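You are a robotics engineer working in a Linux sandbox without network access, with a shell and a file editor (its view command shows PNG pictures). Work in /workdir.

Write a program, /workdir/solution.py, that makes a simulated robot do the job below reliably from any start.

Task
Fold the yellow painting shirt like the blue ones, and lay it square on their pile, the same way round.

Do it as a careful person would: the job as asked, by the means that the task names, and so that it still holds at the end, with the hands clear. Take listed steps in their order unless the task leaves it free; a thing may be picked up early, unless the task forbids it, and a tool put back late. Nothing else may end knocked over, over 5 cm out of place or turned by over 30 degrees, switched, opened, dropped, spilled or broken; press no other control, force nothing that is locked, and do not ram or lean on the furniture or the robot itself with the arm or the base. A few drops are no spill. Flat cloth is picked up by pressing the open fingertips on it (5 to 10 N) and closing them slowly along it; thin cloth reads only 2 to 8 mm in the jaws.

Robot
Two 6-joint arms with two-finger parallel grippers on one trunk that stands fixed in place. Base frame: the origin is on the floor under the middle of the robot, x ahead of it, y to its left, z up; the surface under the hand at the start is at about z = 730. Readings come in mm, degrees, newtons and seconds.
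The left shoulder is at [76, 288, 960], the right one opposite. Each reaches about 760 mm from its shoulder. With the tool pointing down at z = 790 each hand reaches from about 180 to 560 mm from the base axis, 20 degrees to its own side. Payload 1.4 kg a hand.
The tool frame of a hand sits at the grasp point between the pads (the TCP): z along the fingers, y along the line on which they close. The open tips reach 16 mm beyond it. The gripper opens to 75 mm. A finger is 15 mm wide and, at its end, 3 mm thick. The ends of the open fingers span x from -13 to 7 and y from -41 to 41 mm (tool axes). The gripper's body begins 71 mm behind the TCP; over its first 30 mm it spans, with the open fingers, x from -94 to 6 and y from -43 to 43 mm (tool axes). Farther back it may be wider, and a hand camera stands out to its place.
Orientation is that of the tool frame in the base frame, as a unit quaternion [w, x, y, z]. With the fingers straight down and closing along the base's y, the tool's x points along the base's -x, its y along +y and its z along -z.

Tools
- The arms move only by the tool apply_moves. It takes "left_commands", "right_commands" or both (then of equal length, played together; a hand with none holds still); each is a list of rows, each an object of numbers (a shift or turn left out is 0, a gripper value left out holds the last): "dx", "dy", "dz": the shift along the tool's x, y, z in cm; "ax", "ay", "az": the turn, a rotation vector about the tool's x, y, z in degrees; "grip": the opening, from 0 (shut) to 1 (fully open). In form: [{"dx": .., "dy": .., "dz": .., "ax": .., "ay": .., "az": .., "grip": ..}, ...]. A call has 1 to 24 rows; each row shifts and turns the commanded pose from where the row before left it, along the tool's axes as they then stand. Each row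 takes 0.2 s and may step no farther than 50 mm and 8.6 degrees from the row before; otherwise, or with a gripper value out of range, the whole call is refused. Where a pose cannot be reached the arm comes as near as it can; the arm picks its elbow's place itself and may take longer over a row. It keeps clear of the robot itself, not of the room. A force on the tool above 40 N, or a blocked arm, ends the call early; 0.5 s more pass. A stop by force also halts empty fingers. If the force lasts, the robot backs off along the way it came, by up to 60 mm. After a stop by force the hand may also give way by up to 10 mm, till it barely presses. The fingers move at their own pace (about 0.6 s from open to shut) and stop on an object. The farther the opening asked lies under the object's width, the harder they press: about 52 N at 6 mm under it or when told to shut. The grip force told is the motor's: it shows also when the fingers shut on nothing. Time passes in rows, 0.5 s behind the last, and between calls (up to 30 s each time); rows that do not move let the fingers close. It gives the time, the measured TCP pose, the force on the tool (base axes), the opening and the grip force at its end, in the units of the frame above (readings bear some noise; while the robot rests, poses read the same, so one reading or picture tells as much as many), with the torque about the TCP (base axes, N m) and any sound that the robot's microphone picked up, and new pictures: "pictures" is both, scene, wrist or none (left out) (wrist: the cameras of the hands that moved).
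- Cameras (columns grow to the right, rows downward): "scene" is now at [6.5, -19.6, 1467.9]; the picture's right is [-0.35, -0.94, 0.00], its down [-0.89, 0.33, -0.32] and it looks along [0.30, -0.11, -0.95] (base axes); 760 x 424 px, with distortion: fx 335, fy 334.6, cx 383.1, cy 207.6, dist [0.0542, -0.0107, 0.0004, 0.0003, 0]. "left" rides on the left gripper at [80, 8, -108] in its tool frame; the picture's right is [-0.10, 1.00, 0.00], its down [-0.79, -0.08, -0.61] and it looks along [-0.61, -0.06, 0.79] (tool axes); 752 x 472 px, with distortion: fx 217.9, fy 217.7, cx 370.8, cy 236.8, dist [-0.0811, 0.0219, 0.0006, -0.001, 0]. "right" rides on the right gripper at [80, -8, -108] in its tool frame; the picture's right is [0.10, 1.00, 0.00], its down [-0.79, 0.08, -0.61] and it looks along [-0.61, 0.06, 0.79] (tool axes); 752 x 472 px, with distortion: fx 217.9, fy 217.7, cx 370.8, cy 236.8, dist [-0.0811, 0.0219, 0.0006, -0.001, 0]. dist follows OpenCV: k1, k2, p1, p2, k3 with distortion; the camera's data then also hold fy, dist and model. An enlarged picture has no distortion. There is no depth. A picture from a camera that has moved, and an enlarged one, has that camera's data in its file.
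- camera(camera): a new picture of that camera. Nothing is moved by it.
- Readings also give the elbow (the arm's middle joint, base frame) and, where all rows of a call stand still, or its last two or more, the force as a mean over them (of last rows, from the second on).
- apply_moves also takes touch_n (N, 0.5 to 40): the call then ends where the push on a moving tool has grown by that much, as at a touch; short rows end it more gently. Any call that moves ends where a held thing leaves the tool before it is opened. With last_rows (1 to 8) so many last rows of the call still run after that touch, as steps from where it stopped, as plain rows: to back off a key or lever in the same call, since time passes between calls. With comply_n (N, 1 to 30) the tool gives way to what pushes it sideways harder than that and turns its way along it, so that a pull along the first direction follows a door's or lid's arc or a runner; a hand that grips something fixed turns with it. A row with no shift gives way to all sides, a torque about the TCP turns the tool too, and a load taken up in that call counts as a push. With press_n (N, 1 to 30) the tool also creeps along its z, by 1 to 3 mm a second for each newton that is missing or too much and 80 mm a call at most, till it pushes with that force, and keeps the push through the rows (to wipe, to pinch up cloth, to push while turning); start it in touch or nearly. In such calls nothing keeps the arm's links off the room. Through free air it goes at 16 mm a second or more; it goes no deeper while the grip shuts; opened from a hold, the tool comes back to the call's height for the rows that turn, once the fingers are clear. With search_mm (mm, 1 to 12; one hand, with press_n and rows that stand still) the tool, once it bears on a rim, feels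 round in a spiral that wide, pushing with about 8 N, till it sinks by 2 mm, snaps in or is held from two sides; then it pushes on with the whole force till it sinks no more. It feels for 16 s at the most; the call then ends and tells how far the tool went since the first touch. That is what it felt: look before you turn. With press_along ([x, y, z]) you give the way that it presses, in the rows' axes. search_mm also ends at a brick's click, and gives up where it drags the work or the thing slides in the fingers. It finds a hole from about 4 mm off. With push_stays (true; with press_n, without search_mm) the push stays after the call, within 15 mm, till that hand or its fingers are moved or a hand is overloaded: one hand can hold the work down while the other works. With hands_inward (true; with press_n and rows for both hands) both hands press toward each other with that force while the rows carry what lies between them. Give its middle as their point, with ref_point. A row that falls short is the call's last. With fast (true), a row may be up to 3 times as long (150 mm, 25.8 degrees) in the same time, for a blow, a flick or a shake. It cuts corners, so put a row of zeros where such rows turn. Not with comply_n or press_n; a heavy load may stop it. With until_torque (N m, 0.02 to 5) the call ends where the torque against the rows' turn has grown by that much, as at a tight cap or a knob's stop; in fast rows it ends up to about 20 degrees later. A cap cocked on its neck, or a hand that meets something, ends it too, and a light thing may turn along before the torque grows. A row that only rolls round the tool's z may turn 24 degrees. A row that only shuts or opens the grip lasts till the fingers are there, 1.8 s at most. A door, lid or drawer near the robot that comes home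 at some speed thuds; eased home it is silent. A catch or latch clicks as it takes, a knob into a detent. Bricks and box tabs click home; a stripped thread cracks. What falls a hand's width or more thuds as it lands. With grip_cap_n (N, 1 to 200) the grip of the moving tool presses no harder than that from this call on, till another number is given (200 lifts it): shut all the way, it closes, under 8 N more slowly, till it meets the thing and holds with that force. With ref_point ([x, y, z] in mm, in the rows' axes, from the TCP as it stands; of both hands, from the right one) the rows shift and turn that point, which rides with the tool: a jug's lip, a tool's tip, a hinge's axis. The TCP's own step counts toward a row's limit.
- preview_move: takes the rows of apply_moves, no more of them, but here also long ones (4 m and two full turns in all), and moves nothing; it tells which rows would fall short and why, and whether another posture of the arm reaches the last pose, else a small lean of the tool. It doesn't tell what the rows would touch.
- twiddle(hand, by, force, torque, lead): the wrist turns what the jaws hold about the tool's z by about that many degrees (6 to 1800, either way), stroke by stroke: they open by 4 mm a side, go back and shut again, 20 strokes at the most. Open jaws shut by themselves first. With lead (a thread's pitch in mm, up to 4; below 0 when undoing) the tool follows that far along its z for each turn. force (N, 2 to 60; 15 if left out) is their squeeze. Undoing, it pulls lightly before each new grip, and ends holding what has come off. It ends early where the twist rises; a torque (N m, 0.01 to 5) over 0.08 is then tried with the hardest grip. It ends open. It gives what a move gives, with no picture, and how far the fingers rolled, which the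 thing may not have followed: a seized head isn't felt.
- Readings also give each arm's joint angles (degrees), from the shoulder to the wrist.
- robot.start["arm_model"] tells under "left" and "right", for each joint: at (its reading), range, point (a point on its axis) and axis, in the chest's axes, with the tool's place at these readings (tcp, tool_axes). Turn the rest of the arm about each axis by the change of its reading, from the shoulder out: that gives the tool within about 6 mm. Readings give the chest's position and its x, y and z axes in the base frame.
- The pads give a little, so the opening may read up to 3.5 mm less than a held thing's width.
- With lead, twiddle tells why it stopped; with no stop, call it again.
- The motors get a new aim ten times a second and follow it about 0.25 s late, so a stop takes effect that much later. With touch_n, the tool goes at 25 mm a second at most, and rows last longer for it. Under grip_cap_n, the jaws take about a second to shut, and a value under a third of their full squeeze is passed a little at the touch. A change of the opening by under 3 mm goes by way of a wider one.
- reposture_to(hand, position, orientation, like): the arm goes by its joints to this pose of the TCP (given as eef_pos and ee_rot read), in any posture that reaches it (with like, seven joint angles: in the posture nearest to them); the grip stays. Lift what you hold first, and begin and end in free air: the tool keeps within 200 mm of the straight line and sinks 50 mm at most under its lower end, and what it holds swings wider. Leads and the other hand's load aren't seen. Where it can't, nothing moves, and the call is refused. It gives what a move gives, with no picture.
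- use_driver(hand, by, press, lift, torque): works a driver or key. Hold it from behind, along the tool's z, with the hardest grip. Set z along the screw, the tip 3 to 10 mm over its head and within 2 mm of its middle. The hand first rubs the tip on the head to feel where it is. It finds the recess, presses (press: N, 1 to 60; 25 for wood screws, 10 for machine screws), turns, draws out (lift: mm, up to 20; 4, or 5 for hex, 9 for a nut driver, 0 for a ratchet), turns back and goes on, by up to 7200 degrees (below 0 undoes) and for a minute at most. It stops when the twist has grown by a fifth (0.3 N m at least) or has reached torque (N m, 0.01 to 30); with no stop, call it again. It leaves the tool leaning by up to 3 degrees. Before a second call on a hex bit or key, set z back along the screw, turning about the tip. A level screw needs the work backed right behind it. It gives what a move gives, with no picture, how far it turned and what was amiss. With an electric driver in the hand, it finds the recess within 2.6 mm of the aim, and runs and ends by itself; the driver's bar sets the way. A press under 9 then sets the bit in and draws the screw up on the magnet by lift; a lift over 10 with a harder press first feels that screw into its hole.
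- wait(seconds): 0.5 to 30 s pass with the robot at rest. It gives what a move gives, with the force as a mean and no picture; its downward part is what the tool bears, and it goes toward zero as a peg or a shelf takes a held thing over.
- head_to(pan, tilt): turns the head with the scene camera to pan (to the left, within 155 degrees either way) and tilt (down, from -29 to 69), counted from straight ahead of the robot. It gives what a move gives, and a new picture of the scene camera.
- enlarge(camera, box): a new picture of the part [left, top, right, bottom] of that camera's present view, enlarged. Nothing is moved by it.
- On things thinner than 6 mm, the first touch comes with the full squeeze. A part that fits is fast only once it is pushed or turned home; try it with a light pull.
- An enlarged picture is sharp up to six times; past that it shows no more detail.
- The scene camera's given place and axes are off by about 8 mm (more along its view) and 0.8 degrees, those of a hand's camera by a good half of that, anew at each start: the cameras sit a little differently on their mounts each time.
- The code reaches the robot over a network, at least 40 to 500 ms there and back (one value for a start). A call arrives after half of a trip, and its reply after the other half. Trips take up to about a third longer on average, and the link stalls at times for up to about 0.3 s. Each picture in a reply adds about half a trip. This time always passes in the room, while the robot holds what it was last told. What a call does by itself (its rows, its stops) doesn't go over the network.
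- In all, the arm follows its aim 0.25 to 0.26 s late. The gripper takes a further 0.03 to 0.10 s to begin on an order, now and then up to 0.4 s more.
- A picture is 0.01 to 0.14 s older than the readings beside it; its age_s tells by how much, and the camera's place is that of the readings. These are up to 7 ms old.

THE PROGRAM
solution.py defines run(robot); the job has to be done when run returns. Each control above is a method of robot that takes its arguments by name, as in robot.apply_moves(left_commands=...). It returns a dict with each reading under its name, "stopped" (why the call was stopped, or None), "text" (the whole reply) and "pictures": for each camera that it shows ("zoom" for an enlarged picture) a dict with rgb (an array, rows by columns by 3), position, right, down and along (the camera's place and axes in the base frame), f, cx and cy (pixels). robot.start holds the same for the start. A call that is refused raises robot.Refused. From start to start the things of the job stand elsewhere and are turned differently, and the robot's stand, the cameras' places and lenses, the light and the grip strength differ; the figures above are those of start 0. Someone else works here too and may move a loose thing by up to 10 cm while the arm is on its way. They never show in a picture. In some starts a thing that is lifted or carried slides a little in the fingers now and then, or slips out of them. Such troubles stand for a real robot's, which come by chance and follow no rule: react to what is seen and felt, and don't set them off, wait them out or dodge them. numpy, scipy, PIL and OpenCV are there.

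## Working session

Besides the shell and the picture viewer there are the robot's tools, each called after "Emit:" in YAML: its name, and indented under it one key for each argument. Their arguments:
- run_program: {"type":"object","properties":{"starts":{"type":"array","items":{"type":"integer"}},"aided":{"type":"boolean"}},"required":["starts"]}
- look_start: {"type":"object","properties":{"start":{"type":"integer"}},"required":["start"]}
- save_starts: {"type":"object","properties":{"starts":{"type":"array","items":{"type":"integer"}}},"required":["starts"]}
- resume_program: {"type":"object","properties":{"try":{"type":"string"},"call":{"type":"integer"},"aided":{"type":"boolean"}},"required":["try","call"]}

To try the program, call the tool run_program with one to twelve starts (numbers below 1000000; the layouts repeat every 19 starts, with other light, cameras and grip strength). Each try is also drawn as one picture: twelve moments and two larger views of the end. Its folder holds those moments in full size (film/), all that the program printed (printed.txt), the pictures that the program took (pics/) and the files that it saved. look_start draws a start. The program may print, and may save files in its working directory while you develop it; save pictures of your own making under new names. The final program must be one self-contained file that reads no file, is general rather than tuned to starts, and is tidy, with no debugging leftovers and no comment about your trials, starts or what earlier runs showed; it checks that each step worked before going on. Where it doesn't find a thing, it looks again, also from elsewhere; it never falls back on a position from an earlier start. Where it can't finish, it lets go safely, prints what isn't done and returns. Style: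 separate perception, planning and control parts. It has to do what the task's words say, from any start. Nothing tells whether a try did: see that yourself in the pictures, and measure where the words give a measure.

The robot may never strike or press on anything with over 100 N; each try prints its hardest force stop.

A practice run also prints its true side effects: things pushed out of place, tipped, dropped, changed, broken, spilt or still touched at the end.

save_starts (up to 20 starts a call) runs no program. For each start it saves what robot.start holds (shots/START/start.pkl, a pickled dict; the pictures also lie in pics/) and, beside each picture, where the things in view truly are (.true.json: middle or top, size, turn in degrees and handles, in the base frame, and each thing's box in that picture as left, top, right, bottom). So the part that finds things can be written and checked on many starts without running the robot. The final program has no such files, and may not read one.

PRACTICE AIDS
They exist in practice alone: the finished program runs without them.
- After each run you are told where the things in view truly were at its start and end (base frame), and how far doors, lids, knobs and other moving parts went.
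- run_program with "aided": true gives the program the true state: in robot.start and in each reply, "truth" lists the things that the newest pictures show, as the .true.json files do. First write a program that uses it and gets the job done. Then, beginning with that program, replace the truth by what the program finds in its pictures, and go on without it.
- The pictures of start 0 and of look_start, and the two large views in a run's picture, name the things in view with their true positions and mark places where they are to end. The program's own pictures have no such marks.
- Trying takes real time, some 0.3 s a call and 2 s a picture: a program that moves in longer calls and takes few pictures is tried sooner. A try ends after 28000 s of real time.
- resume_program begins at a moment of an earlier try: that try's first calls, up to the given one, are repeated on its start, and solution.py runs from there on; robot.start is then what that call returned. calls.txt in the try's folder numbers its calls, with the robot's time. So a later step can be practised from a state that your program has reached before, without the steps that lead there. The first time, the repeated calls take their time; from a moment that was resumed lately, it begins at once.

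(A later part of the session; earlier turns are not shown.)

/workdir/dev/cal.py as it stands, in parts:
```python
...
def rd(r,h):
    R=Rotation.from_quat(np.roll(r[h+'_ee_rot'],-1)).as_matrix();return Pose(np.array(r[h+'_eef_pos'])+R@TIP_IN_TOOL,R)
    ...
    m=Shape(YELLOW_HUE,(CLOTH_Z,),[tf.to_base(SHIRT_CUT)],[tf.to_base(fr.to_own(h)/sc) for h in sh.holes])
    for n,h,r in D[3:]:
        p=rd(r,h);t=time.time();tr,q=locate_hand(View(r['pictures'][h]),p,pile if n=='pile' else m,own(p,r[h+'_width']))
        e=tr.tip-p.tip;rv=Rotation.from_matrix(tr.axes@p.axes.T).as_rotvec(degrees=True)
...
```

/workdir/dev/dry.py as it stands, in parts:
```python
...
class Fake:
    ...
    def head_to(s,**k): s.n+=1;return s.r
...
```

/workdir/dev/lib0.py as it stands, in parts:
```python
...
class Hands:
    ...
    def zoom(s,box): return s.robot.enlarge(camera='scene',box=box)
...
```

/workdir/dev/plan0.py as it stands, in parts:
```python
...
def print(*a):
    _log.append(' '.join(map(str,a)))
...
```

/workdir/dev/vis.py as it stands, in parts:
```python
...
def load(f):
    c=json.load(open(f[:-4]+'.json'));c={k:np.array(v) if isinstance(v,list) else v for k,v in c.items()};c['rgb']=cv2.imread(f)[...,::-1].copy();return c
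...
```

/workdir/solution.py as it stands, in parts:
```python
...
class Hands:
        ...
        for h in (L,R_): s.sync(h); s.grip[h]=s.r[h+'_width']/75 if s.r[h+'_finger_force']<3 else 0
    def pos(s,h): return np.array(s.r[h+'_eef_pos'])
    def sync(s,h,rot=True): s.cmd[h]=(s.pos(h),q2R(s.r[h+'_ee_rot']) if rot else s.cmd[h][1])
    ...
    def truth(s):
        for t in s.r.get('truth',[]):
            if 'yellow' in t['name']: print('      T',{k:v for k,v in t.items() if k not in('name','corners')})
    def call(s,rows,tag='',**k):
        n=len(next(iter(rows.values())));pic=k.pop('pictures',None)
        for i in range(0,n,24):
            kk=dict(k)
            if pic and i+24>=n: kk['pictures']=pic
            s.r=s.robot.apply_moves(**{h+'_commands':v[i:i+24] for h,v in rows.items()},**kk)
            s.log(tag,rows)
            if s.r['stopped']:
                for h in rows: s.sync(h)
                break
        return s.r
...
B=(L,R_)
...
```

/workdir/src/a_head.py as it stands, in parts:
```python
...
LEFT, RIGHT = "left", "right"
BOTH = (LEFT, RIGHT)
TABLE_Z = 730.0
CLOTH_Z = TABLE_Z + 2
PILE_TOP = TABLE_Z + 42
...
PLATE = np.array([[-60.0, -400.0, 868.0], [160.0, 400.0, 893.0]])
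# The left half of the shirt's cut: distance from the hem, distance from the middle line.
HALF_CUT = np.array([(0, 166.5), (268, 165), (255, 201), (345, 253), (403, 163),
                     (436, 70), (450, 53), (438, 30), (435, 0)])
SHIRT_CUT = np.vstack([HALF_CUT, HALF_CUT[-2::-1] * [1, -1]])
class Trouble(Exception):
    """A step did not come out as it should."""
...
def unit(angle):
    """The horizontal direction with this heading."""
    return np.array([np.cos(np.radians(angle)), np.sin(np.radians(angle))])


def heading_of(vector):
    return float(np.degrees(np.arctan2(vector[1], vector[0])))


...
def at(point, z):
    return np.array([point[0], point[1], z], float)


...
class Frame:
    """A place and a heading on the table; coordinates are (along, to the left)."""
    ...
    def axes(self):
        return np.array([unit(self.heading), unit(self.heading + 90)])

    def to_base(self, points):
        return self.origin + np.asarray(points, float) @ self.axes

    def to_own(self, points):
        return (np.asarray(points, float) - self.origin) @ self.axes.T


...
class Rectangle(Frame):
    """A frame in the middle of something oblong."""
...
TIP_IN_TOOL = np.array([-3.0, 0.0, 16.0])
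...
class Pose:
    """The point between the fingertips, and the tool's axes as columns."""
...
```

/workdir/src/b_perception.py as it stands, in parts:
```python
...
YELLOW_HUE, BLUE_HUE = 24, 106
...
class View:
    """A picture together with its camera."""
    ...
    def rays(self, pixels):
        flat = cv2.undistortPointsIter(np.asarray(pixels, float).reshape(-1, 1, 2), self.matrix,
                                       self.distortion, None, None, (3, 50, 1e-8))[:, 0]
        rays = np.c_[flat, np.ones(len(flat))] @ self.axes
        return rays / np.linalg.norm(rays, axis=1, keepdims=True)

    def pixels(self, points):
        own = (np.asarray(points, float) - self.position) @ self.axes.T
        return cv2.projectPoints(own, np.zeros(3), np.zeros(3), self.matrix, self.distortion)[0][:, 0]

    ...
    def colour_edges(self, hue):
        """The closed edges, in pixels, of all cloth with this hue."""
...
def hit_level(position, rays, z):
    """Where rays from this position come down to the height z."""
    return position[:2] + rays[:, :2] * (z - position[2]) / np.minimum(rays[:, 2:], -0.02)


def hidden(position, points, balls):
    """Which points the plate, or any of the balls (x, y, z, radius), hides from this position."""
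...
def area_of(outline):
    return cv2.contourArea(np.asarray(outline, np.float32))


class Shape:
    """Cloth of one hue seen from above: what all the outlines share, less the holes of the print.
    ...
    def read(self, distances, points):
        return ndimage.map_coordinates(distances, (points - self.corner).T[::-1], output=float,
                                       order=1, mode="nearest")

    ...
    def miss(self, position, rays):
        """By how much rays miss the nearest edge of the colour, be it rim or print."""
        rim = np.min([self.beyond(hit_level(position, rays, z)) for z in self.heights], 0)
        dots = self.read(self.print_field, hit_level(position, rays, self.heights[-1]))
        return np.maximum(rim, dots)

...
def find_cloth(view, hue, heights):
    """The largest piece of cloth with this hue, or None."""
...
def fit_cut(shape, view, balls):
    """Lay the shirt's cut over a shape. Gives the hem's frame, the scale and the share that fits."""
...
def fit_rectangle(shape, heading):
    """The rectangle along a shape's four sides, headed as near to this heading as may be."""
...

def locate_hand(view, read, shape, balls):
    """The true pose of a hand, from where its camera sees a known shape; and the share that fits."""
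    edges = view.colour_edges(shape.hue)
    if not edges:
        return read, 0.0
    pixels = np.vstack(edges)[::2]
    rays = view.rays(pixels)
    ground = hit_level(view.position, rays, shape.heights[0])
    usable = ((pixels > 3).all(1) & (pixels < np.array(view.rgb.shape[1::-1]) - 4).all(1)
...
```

View /workdir/pics/m.png

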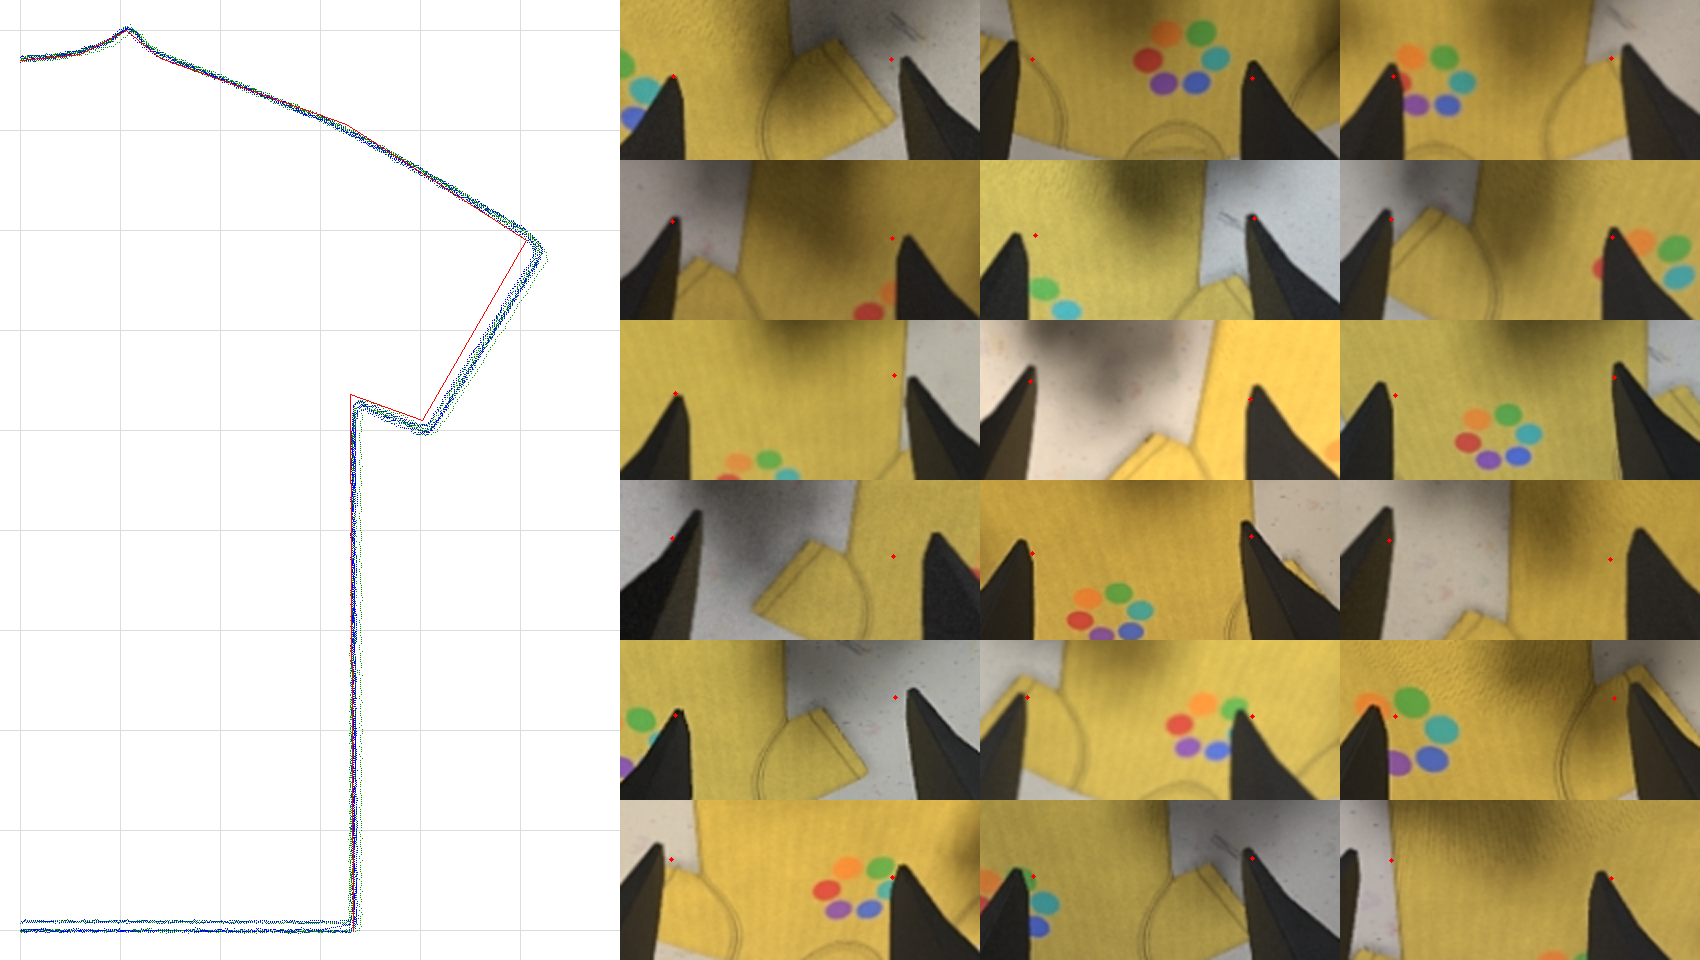

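```bash
cd /workdir && python3 - <<'E'
s=open('src/a_head.py').read()
s=s.replace('(268, 165), (255, 201), (345, 253), (403, 163),\n                     (436, 70), (450, 53), (438, 30), (435, 0)','(264, 166.5), (248, 204), (340, 262), (400, 163),\n                     (436, 70), (451, 54), (439, 32), (435, 0)')
open('src/a_head.py','w').write(s)
s=open('src/b_perception.py').read()
s=s.replace('def locate_hand','''def camera_shift(view, read, opening):
    """How far a hand's camera sits from its stated place, in tool axes, told by the open fingertips."""
    tips = np.array([read.tcp + read.axes @ [3.6, side * (opening / 2 + 2.3), 16] for side in (-1, 1)])
    seen = []
    for column, row in view.pixels(tips).astype(int):
        patch = cv2.GaussianBlur(view.rgb[row - 30:row + 42, column - 38:column + 38].max(2), (3, 3), 0)
        finger, behind = np.percentile(patch, (4, 50))
        _, labels = cv2.connectedComponents((patch < finger + 0.35 * (behind - finger)).astype(np.uint8))
        rising = labels[-1][labels[-1] > 0]
        if not len(rising):
            return None
        rows, columns = np.nonzero(labels == np.bincount(rising).argmax())
        if rows.min() == 0:
            return None
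        seen.append([column - 38 + columns[rows <= rows.min() + 2].mean(), row - 30 + rows.min()])
    across = [np.eye(3) - np.outer(ray, ray) for ray in view.rays(seen)]
    shift = np.linalg.solve(sum(across) + 0.02 * np.eye(3),
                            sum(a @ (tip - view.position) for a, tip in zip(across, tips)))
    return read.axes.T @ shift if np.linalg.norm(shift) < 22 else None


def locate_hand''')
open('src/b_perception.py','w').write(s)
s=open('dev/cal.py').read()
s=s.replace("    for n,h,r in D[3:]:\n","    S=pickle.load(open(f'/workdir/shots/{st}/start.pkl','rb'));CS={h:camera_shift(View(S['pictures'][h]),rd(S,h),S[h+'_width']) for h in BOTH};print(CS)\n    for n,h,r in D[3:]:\n        v=View(r['pictures'][h]);v.position+=rd(r,h).axes@CS[h]\n").replace("locate_hand(View(r['pictures'][h])","locate_hand(v")
open('dev/cal.py','w').write(s)
E
cat > /tmp/cs.py <<'E'
import sys;sys.argv=sys.argv[:1]
exec(open('/workdir/dev/cal.py').read().split('ALL={}')[0])
A=[]
for i in range(19):
    S=pickle.load(open(f'shots/{i}/start.pkl','rb'))
    for h in BOTH:
        c=camera_shift(View(S['pictures'][h]),rd(S,h),S[h+'_width'])
        if c is None: print(i,h,None)
        else: A.append(c)
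print(np.mean(A,0),np.std(A,0))
E
python3 /tmp/cs.py; python3 dev/cal.py 4 3 11 18 2 12 | grep -E "==|left"; python3 /tmp/fit.py
```

```text
[-0.8  0.6  0.1] [4.  3.4 4.8]
== 4 hem err [ 1.1 -4.8] 0.5 sc 0.971 q 1.00 t0.3 3 pile [-8.4  7. ] 1.0 207 172 2
{'left': array([-2.3,  1.3,  1. ]), 'right': array([ -6.4, -10.5,  -1. ])}
== 3 hem err [-3.9 18.2] 0.4 sc 1.013 q 1.00 t0.3 3 pile [-11.4  14.3] 1.0 210 174 2
{'left': array([ 3.9, -3.6,  2.3]), 'right': array([ 1.5, -1.1, -5.5])}
== 11 hem err [-8.8 -1. ] 0.4 sc 0.994 q 1.00 t0.3 3 pile [-18.    3.8] 0.9 208 172 2
{'left': array([-3.1,  2.7,  1.8]), 'right': array([-0.7,  0.2,  3.5])}
== 18 hem err [-17.1   4.9] 0.2 sc 0.980 q 1.00 t0.3 4 pile [-29.   12.7] 1.1 205 170 2
{'left': array([-5.8, -0.8,  3.7]), 'right': array([-3.4,  1.3,  1.3])}
== 2 hem err [-0.2 -4.1] -0.5 sc 1.006 q 1.00 t0.3 2 pile [-16.1  -9.5] -0.1 213 177 2
{'left': array([1. , 3.4, 2.2]), 'right': array([ 3.1,  0.5, -4.3])}
== 12 hem err [18.7 -6. ] 0.5 sc 1.016 q 1.00 t0.3 4 pile [11.8 -8.8] 0.2 214 178 2
{'left': array([ 2.7, -5.4,  1.7]), 'right': array([-8.7,  3.7,  1. ])}
4 l [-0.6 -1.   2.1 -2.2 -1.5 -3.2  2.2  0.4 -1.6  0.3] raw [2.7 3.5 2.3 1.6 0.6 2.8] res [0.9 1.7 1.  0.5 0.5 0.2] hem [ 0.2  4.7  0.3 -0.4 -0.9 -0.2] sh [-0.5 -0.2  0.5  0.1 -1.   0.1] q0.98
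4 r [-1.1  1.  -0.9  2.4  0.4 -1.4 -0.3 -0.2  2.  -0. ] raw [ 3.2 13.1  6.5  2.1  2.   0.4] res [1.1 4.4 2.4 0.7 0.5 0.2] hem [ 3.5 -5.7  3.8 -0.4 -0.9  0. ] sh [ 2.8  7.5 -3.4  0.7 -0.3  0.4] q0.99
3 l [-0.1 -0.6  1.2 -1.1 -0.1 -2.3  1.7  0.7 -1.5  0.2] raw [2.1 3.8 1.7 0.5 0.6 2.2] res [0.7 1.7 1.4 0.4 0.5 0.2] hem [ 0.7  4.   2.1 -0.6 -0.8 -0.3] sh [ 0.4 -1.9 -1.8 -0.2 -0.7 -0.2] q0.69
3 r [-0.3 -0.1  0.2  0.1  0.2  1.1  2.  -0.1  0.1  0.2] raw [1.3 4.7 2.7 0.6 0.4 1.4] res [1.  1.6 1.7 0.4 0.4 0.2] hem [ 1.5 -2.9  1.5  0.3 -0.8  0. ] sh [ 2.2  2.6 -2.7  0.4 -0.3  0.5] q0.61
11 l [-0.6  0.4 -0.1  0.6 -0.5 -1.2  1.   0.1  0.5  0.1] raw [1.6 5.5 4.  0.7 1.  0.7] res [1.  2.3 1.5 0.5 0.2 0.2] hem [ 2.4  4.6  2.4 -0.5 -0.3 -0. ] sh [ 1.6 -3.7 -1.2 -0.2 -0.2 -0.1] q0.99
11 r [ 0.3 -1.7  2.4 -2.9  0.4  3.2  2.5 -1.2 -1.3  0.5] raw [2.4 1.9 1.1 1.7 1.9 2.9] res [1.1 2.1 1.1 0.4 0.3 0.2] hem [-1.1 -3.3  1.2  0.9 -0.6  0.2] sh [-3.6 -1.9  0.8 -0.3 -1.  -0.3] q0.63
18 l [ 0.1 -2.6  3.6 -4.9 -2.5 -1.4  3.6  0.7 -5.   0.8] raw [5.3 7.6 3.4 3.9 2.  1.9] res [1.  3.3 1.1 0.4 0.5 0.2] hem [-1.   0.6  0.5 -1.1 -0.7 -0.2] sh [-3.2  5.8 -0.   0.1 -1.4  0.3] q0.60
18 r [-0.6 -0.   0.2  1.1  0.8  3.7  1.7 -0.3  2.9  0. ] raw [1.8 9.7 4.9 1.4 0.8 4.3] res [1.2 3.4 1.5 0.5 0.4 0.4] hem [-0.5 -5.9  1.5 -0.3 -0.8  0.2] sh [ 2.2  6.4 -2.2  0.8 -0.5  1. ] q0.98
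2 l [ 0.7 -0.3  0.9 -0.9  2.2 -2.9  1.8  0.7 -1.6  0.1] raw [2.7 4.1 2.2 2.1 1.8 3.2] res [1.7 1.4 1.6 0.4 0.3 0.3] hem [ 2.5  2.9  2.5 -0.9 -0.6 -0.4] sh [ 2.8  0.4 -2.7 -0.1 -0.4 -0.2] q0.98
2 r [-0.7 -0.1  0.7  0.5  0.3  3.5  0.7 -1.  -0.5  0.1] raw [2.8 8.2 3.3 1.  0.8 4.1] res [1.3 2.6 1.4 0.4 0.3 0.2] hem [-0.3 -6.   1.5  0.  -0.6  0.1] sh [ 2.9  3.  -1.8  0.4 -0.4  0.1] q0.99
12 l [-0.2 -0.6  1.5 -1.2 -0.  -0.3  1.9  1.1 -0.9  0.2] raw [1.9 4.8 2.5 0.6 0.5 0.3] res [1.5 2.1 1.4 0.5 0.4 0.3] hem [-1.1  6.3  1.3 -0.2 -0.8 -0.4] sh [-1.9 -1.6  0.7  0.2 -0.7  0.3] q0.98
12 r [-0.  -1.1  1.4 -1.3  0.4 -1.3  3.1  0.2  0.   0.4] raw [2.3 3.9 1.6 0.6 1.1 1.3] res [1.7 1.1 1.3 0.6 0.3 0.3] hem [ 3.5 -2.   1.5  0.2 -0.5 -0.1] sh [ 1.5  0.8 -1.6  0.4 -0.8  0.1] q0.98
```

```bash
cd /workdir && python3 - <<'E'
import cv2,glob,numpy as np
out=[]
for s in (3,6,8,10):
    z=sorted(glob.glob(f'runs/007_start{s}/pics/*zoom.png'))[0];i=cv2.imread(z)[100:290,310:550];out.append(cv2.resize(i,None,fx=2,fy=2,interpolation=cv2.INTER_CUBIC))
for k in (1,2):
  for s in (3,6,8,10):
    z=sorted(glob.glob(f'runs/007_start{s}/pics/*right.png'))[k];i=cv2.imread(z)[0:330,60:540];out.append(i)
cv2.imwrite('pics/m.png',np.vstack([np.hstack(out[i:i+4]) for i in range(0,12,4)]))
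E
```

```text
(no output)
```

View /workdir/pics/m.png

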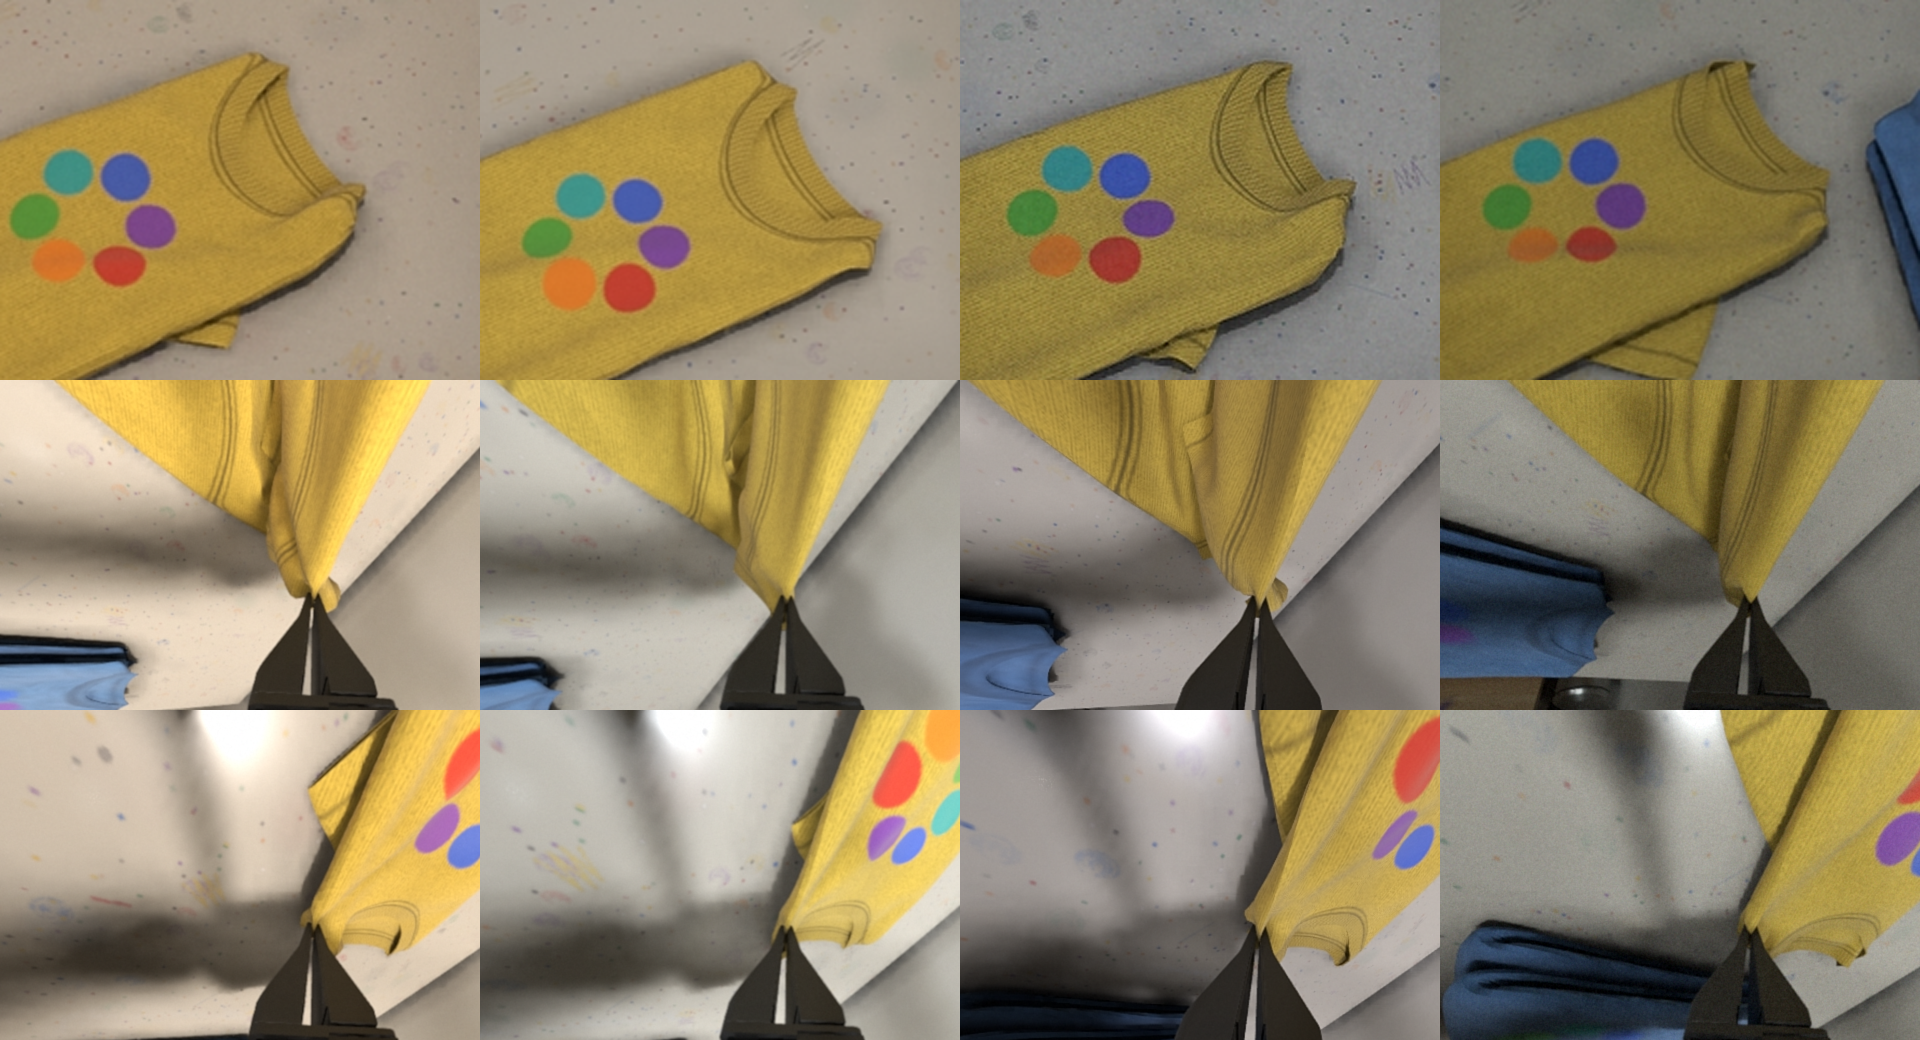

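```bash
cd /workdir && python3 - <<'E'
s=open('src/b_perception.py').read()
s=s.replace('[3.6, side','[4.4, side')
a=s.index('def locate_hand')
s=s[:a]+'''def has_moved(view, shape):
    """Whether cloth of the shape's hue shows beside it. What hides a part of it does no harm."""
    edges = [edge for edge in view.colour_edges(shape.hue) if area_of(edge) > 400]
    if not edges:
        return False
    rays = view.rays(np.vstack(edges))
    beyond = np.min([shape.beyond(hit_level(view.position, rays, z)) for z in shape.heights], 0)
    return np.mean((beyond > 8) & (beyond < 130)) > 0.08


def locate_hand(view, guess, shape, balls, with_tilt):
    """The true pose of a hand, from where its camera sees a known shape; and the share that fits.

    Only a flat shape tells height and tilt; without with_tilt these stay as guessed.
    """
    edges = view.colour_edges(shape.hue)
    if not edges:
        return guess, 0.0
    pixels = np.vstack(edges)[::2]
    rays = view.rays(pixels)
    ground = hit_level(view.position, rays, shape.heights[0])
    usable = ((pixels > 3).all(1) & (pixels < np.array(view.rgb.shape[1::-1]) - 4).all(1)
              & (rays[:, 2] < -0.25) & (shape.beyond(ground) < 140)
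              & ~hidden(view.position, np.c_[ground, np.full(len(ground), shape.heights[0])], balls))
    rays = rays[usable]
    if len(rays) < 60:
        return guess, 0.0
    weights = np.minimum(1, 1.3 * -rays[:, 2]) ** 1.5
    doubt = np.array([30, 30, 12, 4, 4, 4] if with_tilt else [30, 30, 0.3, 0.05, 0.05, 1.5])
    grain = 2 if with_tilt else 4

    def misfit(x):
        turn = Rotation.from_rotvec(x[3:], degrees=True).as_matrix()
        return weights * shape.miss(guess.tip + x[:3] + turn @ (view.position - guess.tip), rays @ turn.T)

    def softened(x, softness):
        misses = misfit(x)
        return np.r_[misses / np.sqrt(softness ** 2 + misses ** 2), x / doubt]

    shifts = [np.array([dx, dy, 0, 0, 0, 0.0]) for dx in range(-108, 109, 12) for dy in range(-108, 109, 12)]
    fits = []
    for x in [np.zeros(6)] + sorted(shifts, key=lambda x: (softened(x, 8) ** 2).sum())[:3]:
        for softness in (4 * grain, 2 * grain, grain):
            fit = least_squares(softened, x + 0.01, args=(softness,), x_scale=doubt / 4, max_nfev=25)
            x = fit.x
        fits.append(fit)
    x = min(fits, key=lambda fit: fit.cost).x
    true = Pose(guess.tip + x[:3], Rotation.from_rotvec(x[3:], degrees=True).as_matrix() @ guess.axes)
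    return true, float(np.mean(abs(misfit(x)) < 2 * grain))


'''
open('src/b_perception.py','w').write(s)
E
cat > src/c_planning.py <<'E'
# ======================================================================================
# Planning: the arms
# ======================================================================================

ARM_BASE = {LEFT: np.array([60.0, 300, 960]), RIGHT: np.array([60.0, -300, 960])}
UPPER_ARM, FOREARM, FOREARM_CRANK = 264.0, np.hypot(245, 60), np.arctan2(60, 245)
JOINT_STIFFNESS = np.array([90e3, 90e3, 90e3, 25e3, 25e3, 25e3])  # N mm per radian
UP = np.array([0, 0, 1.0])

# Balls that cover the gripper's body, the wrist and the camera (tool axes), and the radii along the arm.
TOOL_BALLS = np.array([[-12, 28, -86, 20], [-12, -28, -86, 20], [-76, 28, -86, 20], [-76, -28, -86, 20],
                       [-44, 0, -125, 33], [-44, 0, -166, 36], [35, 0, -115, 12], [87, 0, -117, 27]], float)
RADII = np.r_[TOOL_BALLS[:, 3], 40, 55, 50, 45, 40, 48, 48, 40]

# The leans a hand may choose from: toward its yaw, and to the left of that.
LEANS = np.array([(a, b) for a in range(-44, 61, 4) for b in range(-56, 57, 4) if np.hypot(a, b) <= 61], float)
LEFTMOST_Y = 480


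@dataclass
class Key:
    """A place for the fingertips. The hand is turned by yaw and would like its tips to lean so."""
    tip: np.ndarray
    yaw: float
    lean: np.ndarray = field(default_factory=lambda: np.zeros(2))
    firmness: float = 1.0
    level: bool = False

    def raised(self, height):
        return replace(self, tip=self.tip + height * UP)

    def toward(self, other, share):
        return Key(self.tip + share * (other.tip - self.tip), self.yaw + share * (other.yaw - self.yaw),
                   self.lean + share * (other.lean - self.lean), min(self.firmness, other.firmness))


PARKED = {LEFT: Key(at((270, 360), 965), 0), RIGHT: Key(at((160, -540), 965), -60)}


def tool_axes(yaw, leans):
    """Fingers down and turned by yaw, then with their tips leant by each of the leans."""
    upright = Rotation.from_euler("z", yaw, degrees=True).as_matrix() @ np.diag([-1.0, 1, -1])
    return Rotation.from_rotvec(np.asarray(leans) @ [[0, -1, 0], [1, 0, 0]], degrees=True).as_matrix() @ upright


def key_of(pose):
    fingers = pose.axes[:, 2]
    lean = fingers[:2] * np.degrees(np.arccos(min(1, -fingers[2]))) / max(np.hypot(*fingers[:2]), 1e-9)
    turned = tool_axes(0, lean).T @ pose.axes
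    return Key(pose.tip, heading_of((turned[0, 0], -turned[1, 0])), lean)


class Postures:
    """How an arm stands with its tips at one point, for each of several tool orientations."""

    def __init__(self, hand, tip, axes):
        axes = axes.reshape(-1, 3, 3)
        base, fingers, tcp = ARM_BASE[hand], axes[:, :, 2], tip - axes @ TIP_IN_TOOL
        wrist = tcp - 166.3 * fingers - 44 * axes[:, :, 0]
        radius = np.linalg.norm((wrist - base)[:, :2], axis=1, keepdims=True)
        ahead = (wrist - base) * [1, 1, 0] / radius
        across = np.cross(UP, ahead)

        def dot(a, b):
            return (a * b).sum(1, keepdims=True)

        pitch = np.arctan2(-fingers[:, 2:], dot(fingers, ahead))
        wrist_axis = ahead * np.sin(pitch) + UP * np.cos(pitch)
        out, up = radius - 20 - 74 * np.cos(pitch), (wrist - base)[:, 2:] + 74 * np.sin(pitch)
        span = np.clip(np.hypot(out, up), 20, UPPER_ARM + FOREARM - 0.01)
        lift = np.arctan2(out, up) - np.arccos((UPPER_ARM ** 2 + span ** 2 - FOREARM ** 2) / (2 * UPPER_ARM * span))
        bend = np.arccos((span ** 2 - UPPER_ARM ** 2 - FOREARM ** 2) / (2 * UPPER_ARM * FOREARM))
        angles = np.degrees(np.hstack([
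            lift, bend + FOREARM_CRANK, pitch - lift - bend - FOREARM_CRANK + np.pi / 2,
            np.arcsin(np.clip(dot(fingers, across), -1, 1)),
            np.arctan2(dot(axes[:, :, 1], wrist_axis), -dot(axes[:, :, 0], wrist_axis))]))
        stretch = (np.degrees(bend) - 10) / 2 - abs(np.hypot(out, up) - span) / 3
        self.margin = np.hstack([angles - [-88, 2, -88, -88, -118], [118, 175, 88, 88, 118] - angles, stretch]).min(1)

        shoulder = base + 20 * ahead
        elbow = shoulder + UPPER_ARM * (ahead * np.sin(lift) + UP * np.cos(lift))
        knuckle = shoulder + ahead * out + UP * up
        forearm = [elbow + share * (knuckle - elbow) for share in np.linspace(0, 1, 5)]
        self.joint_points = np.stack([base + 0 * wrist, shoulder, elbow, knuckle, wrist, wrist], 1)
        self.joint_axes = np.stack([UP + 0 * wrist, across, across, across, wrist_axis, fingers], 1)
        self.balls = np.concatenate([
            tcp[:, None] + TOOL_BALLS[:, :3] @ axes.transpose(0, 2, 1),
            np.stack([(shoulder + elbow) / 2, *forearm, wrist, wrist + 45 * wrist_axis], 1)], 1)


def give_per_newton(hand, pose):
    """Which way and how far the tips yield when they are pushed upward."""
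    arm = Postures(hand, pose.tip, pose.axes)
    levers = np.cross(arm.joint_axes[0], pose.tip - arm.joint_points[0])
    return levers.T @ (levers[:, 2] / JOINT_STIFFNESS)


def sight_blockers(hand, pose, opening, own_camera):
    """Balls round the parts of an arm that may stand in a camera's view."""
    parts = np.array([(x, side * (opening / 2 + y), z, radius) for side in (1, -1) for x, y, z, radius in
                      ((-3, 2, 8, 13), (-3, 3, -8, 16), (-3, 6, -26, 21), (-3, 8, -48, 26),
                       (-20, 25 - opening / 2, -86, 38))] + [(-44, 0, -130, 42)], float)
    gripper = np.c_[pose.tcp + parts[:, :3] @ pose.axes.T, parts[:, 3]]
    if own_camera:
        return gripper
    return np.vstack([gripper, np.c_[Postures(hand, pose.tip, pose.axes).balls[0], RADII]]) + [0, 0, 0, 15]


def crowding(room, wanted, scale):
    return 100 * (np.maximum(wanted - room, 0) / scale) ** 2


class Choices:
    """The ways in which a hand can stand at a key, and what each costs."""

    def __init__(self, hand, key, pile):
        own_axes = Frame(np.zeros(2), key.yaw).axes
        self.leans = LEANS @ own_axes
        if key.level:
            self.leans = self.leans[LEANS[:, 1] == 0] + (key.lean @ own_axes[1]) * own_axes[1]
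        arm = Postures(hand, key.tip, tool_axes(key.yaw, self.leans))
        self.balls = balls = arm.balls
        off_plate = np.linalg.norm(balls - np.clip(balls, *PLATE), axis=2)
        off_table = balls[..., 2] - TABLE_Z
        if pile is not None:
            beside = np.maximum(abs(pile.to_own(balls[..., :2])) - [pile.length / 2, pile.width / 2], 0)
            off_table = np.minimum(off_table, np.hypot(np.linalg.norm(beside, axis=2), balls[..., 2] - PILE_TOP))
        self.costs = (crowding(arm.margin, 12, 2) + crowding((off_plate - RADII).min(1), 28, 4)
                      + crowding((off_table - RADII).min(1), 25, 5)
                      + crowding(LEFTMOST_Y - (balls[..., 1] + RADII).max(1), 20, 10)
                      + 0.2 * key.firmness * ((self.leans - key.lean) ** 2).sum(1))


def cheapest_chain(choices, first_lean, other_balls):
    """One choice for each key, so that the hand is at ease, clear of the other arm and turns smoothly."""
    total, before, trail = np.zeros(1), first_lean[None], []
    for choice, other in zip(choices, other_balls):
        gaps = np.linalg.norm(choice.balls[:, :, None] - other, axis=3) - RADII[:, None] - RADII
        ways = total + 0.4 * ((choice.leans[:, None] - before) ** 2).sum(2)
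        trail.append(ways.argmin(1))
        total, before = ways.min(1) + choice.costs + crowding(gaps.min((1, 2)), 25, 5), choice.leans
    chain = [total.argmin()]
    for back in trail[:0:-1]:
        chain.append(back[chain[-1]])
    return chain[::-1]


def choose_poses(now, keys, pile):
    """For each moving hand its poses: where it is now, then at each of the keys."""
    moving = list(keys[0])
    choices = {hand: [Choices(hand, key[hand], pile) for key in keys] for hand in moving}
    balls = {hand: [choice.balls[choice.costs.argmin()] for choice in choices[hand]] if hand in moving
             else [Postures(hand, now[hand].tip, now[hand].axes).balls[0]] * len(keys) for hand in BOTH}
    poses = {}
    for hand in moving * len(moving):
        chain = cheapest_chain(choices[hand], key_of(now[hand]).lean, balls[RIGHT if hand == LEFT else LEFT])
        balls[hand] = [choice.balls[i] for choice, i in zip(choices[hand], chain)]
        poses[hand] = [now[hand]] + [Pose(key[hand].tip, tool_axes(key[hand].yaw, choice.leans[i]))
                                     for key, choice, i in zip(keys, choices[hand], chain)]
    return poses


def plan_route(now, keys, pile):
    """Poses close together along the straight lines from key to key."""
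    last, dense = {hand: replace(key_of(now[hand]), firmness=np.inf) for hand in keys[0]}, []
    for key in keys:
        parts = 1 + int(max(max(np.linalg.norm(key[hand].tip - last[hand].tip) / 45,
                                abs(key[hand].yaw - last[hand].yaw) / 16) for hand in key))
        dense += [{hand: last[hand].toward(key[hand], i / parts) for hand in key} for i in range(1, parts)] + [key]
        last = key
    return choose_poses(now, dense, pile)


def rows_for(poses, stride):
    """The rows that lead the hands evenly through their poses, at most a stride (mm) in each."""
    turns = {hand: Rotation.from_matrix([pose.axes for pose in way]) for hand, way in poses.items()}
    spans = [np.linalg.norm(np.diff([pose.tip for pose in way], axis=0), axis=1) / stride for way in poses.values()]
    spans += [np.degrees((turn[:-1].inv() * turn[1:]).magnitude()) / 7.5 for turn in turns.values()]
    clock = np.r_[0, np.cumsum(np.max(spans, 0) + 1e-3)]
    ticks = np.linspace(0, clock[-1], int(np.ceil(clock[-1])) + 1)
    rows = {}
    for hand, way in poses.items():
        turn = Slerp(clock, turns[hand])(ticks)
        tips = np.array([np.interp(ticks, clock, part) for part in np.transpose([pose.tip for pose in way])]).T
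        shifts = turn[:-1].inv().apply(np.diff(tips - turn.apply(TIP_IN_TOOL), axis=0)) / 10
        steps = np.c_[shifts, (turn[:-1].inv() * turn[1:]).as_rotvec(degrees=True)]
        rows[hand] = [dict(zip(("dx", "dy", "dz", "ax", "ay", "az"), map(float, step))) for step in steps]
    return rows


# ======================================================================================
# Planning: the folds
# ======================================================================================

FOLD_LINE = 96          # the side folds, from the shirt's middle line
HEM_GRIP, SHOULDER_GRIP = 26, 399   # where the hands take the side fold, from the hem
STRIP_X, STRIP_HEADING = 395, 70    # the strip is made across the table, where both arms reach well
CROSS_FOLD = 203        # from the hem; the longer half, with the collar, covers the shorter
CROSS_GRIP_INSET = 23   # from the strip's edges
PACKET_X, PACKET_HEADING = 365, 58
SPINE_BITE = 12         # the middle of the jaws, inside the packet's fold

# Ways of the hands, as (distance, height). For the side folds the distance runs across the strip from
# its middle, away from the robot; otherwise from the cross fold's final place toward the collar.
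LAY_OUT = ((-135, 345), (-50, 262), (50, 170), (170, 85), (214, 68))
LAY_BACK = ((190, 110), (140, 150), (80, 152), (35, 98), (-5, 52), (-50, 38), (-90, 16))
SHOULDER_LEAD = 14      # the sleeve drags more than the hem, so its hand goes out farther
DOUBLE_UP = ((250, 245), (215, 205), (150, 160), (80, 92), (28, 38), (0, 18))
ONTO_PILE = ((290, 215), (215, 192), (150, 140), (80, 76), (28, 34), (0, 18))
RELEASE_LEAN = 30


def ease_at(hand, key, pile):
    return Choices(hand, key, pile).costs.min()


class SideFolds:
    """The first hold. With side 1 the left hand takes the hem, and the collar swings to the right."""

    def __init__(self, shirt, pile, side):
        self.shirt, self.side = shirt, side
        self.hands = BOTH[::side]
        self.heading = -side * STRIP_HEADING
        self.outward = unit(self.heading + side * 90)
        self.middle = np.array([STRIP_X, max(side * 50, pile.origin[1] + pile.width / 2 + 300)])
        self.grips, self.cost = {}, 0.0
        for hand, places in zip(self.hands, ((HEM_GRIP, HEM_GRIP + 10, HEM_GRIP + 20), (SHOULDER_GRIP, SHOULDER_GRIP - 10))):
            options = [(Key(at(shirt.to_base((along, -side * FOLD_LINE)), CLOTH_Z), shirt.heading + twist, level=True),
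                        0.3 * twist ** 2 + (along - places[0]) ** 2)
                       for along in places for twist in range(-32, 33, 8)]
            costs = [ease_at(hand, key, pile) + extra for key, extra in options]
            self.grips[hand] = options[np.argmin(costs)][0]
            self.cost += min(costs)
        self.cost += 0.3 * ease_at(RIGHT, onto_pile(pile, side)[-1][RIGHT], pile)

    def bar(self, middle, z, heading, lean=0, lead=0):
        """Both hands with the fold taut between them."""
        hem, shoulder = (self.grips[hand].tip for hand in self.hands)
        half = np.linalg.norm(shoulder - hem) / 2
        heading += self.side * np.degrees(lead / 2 / half)
        return {hand: Key(at(middle + end * half * unit(heading), z),
                          heading + self.side * 12, lean * self.outward)
                for hand, end in zip(self.hands, (-1, 1))}

    def lift(self):
        first = np.mean([key.tip[:2] for key in self.grips.values()], 0)
        last = self.middle + LAY_OUT[0][0] * self.outward
        return [self.bar(first + share * (last - first), CLOTH_Z + height,
                         self.shirt.heading + share * (self.heading - self.shirt.heading))
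                for share, height in ((0.08, 58), (0.3, 148), (0.62, 268), (0.95, 368), (1, 368))]

    def lay_out(self):
        return [self.bar(self.middle + distance * self.outward, CLOTH_Z + height, self.heading, lead=SHOULDER_LEAD)
                for distance, height in LAY_OUT]

    def lay_back(self):
        return [self.bar(self.middle + distance * self.outward, CLOTH_Z + height, self.heading, RELEASE_LEAN,
                         lead=BACK_LEAD) for distance, height in LAY_BACK]


BACK_LEAD = 20


class CrossFold:
    """The second hold. The hands stand close together, so they lean apart."""

    def __init__(self, strip):
        self.strip, self.side = strip, -1 if strip.heading > 0 else 1
        self.first = strip.to_base((CROSS_FOLD - strip.length / 2, 0))
        self.packet = Frame(np.array([PACKET_X, self.first[1] + self.side * 45]), -self.side * PACKET_HEADING)
        self.grips = {hand: replace(key, level=True)
                      for hand, key in self.pair(self.first, 2, strip.heading).items()}

    def pair(self, middle, height, heading, lean=0):
        keys = {}
        outward = (middle[0] - 400) / 5 * unit(heading + self.side * 90)
        for hand, edge in zip(BOTH, (unit(heading + 90), unit(heading - 90))):
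            tip = at(middle + edge * (self.strip.width / 2 - CROSS_GRIP_INSET), CLOTH_Z + height)
            keys[hand] = Key(tip, heading + self.side * 90, outward - 21 * edge + lean * unit(heading), firmness=3)
        return keys

    def lift(self):
        top = self.packet.to_base((DOUBLE_UP[0][0], 0))
        return [self.pair(self.first + share * (top - self.first), height,
                          self.strip.heading + share * (self.packet.heading - self.strip.heading))
                for share, height in ((0.04, 60), (0.25, 150), (0.65, 235), (1, 255))]

    def lay(self):
        return [self.pair(self.packet.to_base((distance, 0)), height, self.packet.heading,
                          RELEASE_LEAN * (1 - distance / DOUBLE_UP[0][0])) for distance, height in DOUBLE_UP]


def spine_grip(packet, side, z):
    """The jaws astride the packet's fold, the outer finger the lower."""
    tip = at(packet.to_base((SPINE_BITE - packet.length / 2, 0)), z + 3)
    return Key(tip, packet.heading + side * 90, SPINE_LEAN * unit(packet.heading), level=True)


SPINE_LEAN = 10


def raise_packet(grip, heading):
    return [{RIGHT: Key(grip.tip + at(distance * unit(heading), height), grip.yaw)}
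            for distance, height in ((8, 60), (45, 150), (130, 245), (160, 285))]


def onto_pile(pile, side):
    return [{RIGHT: Key(at(pile.to_base((distance + PLACE_INSET - pile.length / 2, 0)), PILE_TOP + height),
                        pile.heading + side * 90,
                        RELEASE_LEAN * (1 - distance / ONTO_PILE[0][0]) * unit(pile.heading))}
            for distance, height in ONTO_PILE]


PLACE_INSET = 4


E
cat > src/d_control.py <<'E'
# ======================================================================================
# Control: the robot
# ======================================================================================

FULL_OPENING = 75.0
HEAD_PAN, HEAD_TILT = -8, 60
TABLE_AREA = ((200, -600), (740, 440))
HOVER = 70


class Rig:
    """The robot: what its hands were last told, what they read, and how far that is from the truth."""

    def __init__(self, robot):
        self.robot, self.reply = robot, robot.start
        self.told = {hand: self.read(hand) for hand in BOTH}
        self.scene = View(robot.start["pictures"]["scene"])
        self.scene_shift = np.zeros(3)
        self.camera_shift = {hand: None for hand in BOTH}
        self.tip_error = {hand: np.zeros(3) for hand in BOTH}
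        self.wrist_errors = {hand: [] for hand in BOTH}
        self.pile = None

    # ---- readings

    def read(self, hand):
        axes = Rotation.from_quat(np.roll(self.reply[hand + "_ee_rot"], -1)).as_matrix()
        return Pose(np.array(self.reply[hand + "_eef_pos"]) + axes @ TIP_IN_TOOL, axes)

    def opening(self, hand):
        return self.reply[hand + "_width"]

    def turn_error(self, hand, pose):
        """The turn that takes a hand's orientation as read to the true one."""
        errors = np.mean(self.wrist_errors[hand] or [np.zeros(3)], 0)
        return Rotation.from_rotvec(errors @ Postures(hand, pose.tip, pose.axes).joint_axes[0, 3:]).as_matrix()

    def blockers(self, camera):
        return np.vstack([sight_blockers(hand, self.read(hand), self.opening(hand), hand == camera) for hand in BOTH])

    # ---- looking

    def turn_head(self, pan, tilt):
        self.scene = View(self.robot.head_to(pan=pan, tilt=tilt)["pictures"]["scene"])

    def look(self, points):
        """An enlarged scene picture of the table round these points."""
        (x0, y0), (x1, y1) = np.min(points, 0), np.max(points, 0)
        corners = self.scene.pixels([(x, y, TABLE_Z + 20) for x in (x0, x1) for y in (y0, y1)])
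        size = np.array(self.scene.rgb.shape[1::-1])
        box = np.r_[np.clip(corners.min(0) - 16, 0, size - 40), np.clip(corners.max(0) + 16, 40, size)]
        view = View(self.robot.enlarge(camera="scene", box=[int(edge) for edge in box])["pictures"]["zoom"])
        view.position += self.scene_shift
        return view

    def sight(self, hand, shape, also_hidden=()):
        """Learn from a hand's camera where that hand truly is beside a shape. Tells whether that worked."""
        view, read = View(self.robot.camera(camera=hand)["pictures"][hand]), self.read(hand)
        if self.camera_shift[hand] is None and self.opening(hand) > 60:
            self.camera_shift[hand] = camera_shift(view, read, self.opening(hand))
        if self.camera_shift[hand] is not None:
            view.position += read.axes @ self.camera_shift[hand]
        turn = self.turn_error(hand, read)
        guess = Pose(read.tip + self.tip_error[hand], turn @ read.axes)
        view.position, view.axes = guess.tip + turn @ (view.position - read.tip), view.axes @ turn.T
        balls = np.vstack([self.blockers(hand), *also_hidden])
        balls[:, :3] = guess.tip + (balls[:, :3] - read.tip) @ turn.T
        flat = len(shape.heights) == 1
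        true, fitting = locate_hand(view, guess, shape, balls, with_tilt=flat)
        if fitting < 0.6:
            return False
        self.tip_error[hand] = true.tip - read.tip
        if flat:
            wrist_axes = Postures(hand, read.tip, read.axes).joint_axes[0, 3:]
            error = Rotation.from_matrix(true.axes @ read.axes.T).as_rotvec()
            self.wrist_errors[hand].append(np.linalg.solve(wrist_axes.T, error))
        return True

    # ---- moving

    def play(self, rows):
        """Send rows for one hand or both. Gives None, or why they did not run to their end."""
        for first in range(0, len(next(iter(rows.values()))), 24):
            self.reply = self.robot.apply_moves(**{hand + "_commands": part[first:first + 24]
                                                   for hand, part in rows.items()})
            if self.reply["stopped"] or "out of reach" in self.reply["text"]:
                self.told.update({hand: self.read(hand) for hand in rows})
                return self.reply["stopped"] or "a place was out of reach"
        return None

    def go_through(self, poses, stride, opening=None):
        """Move through poses as read; each hand's list begins with the pose it was last told."""
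        rows = rows_for(poses, stride)
        if opening is not None:
            for part in rows.values():
                part[0]["grip"] = opening / FULL_OPENING
        self.told.update({hand: way[-1] for hand, way in poses.items()})
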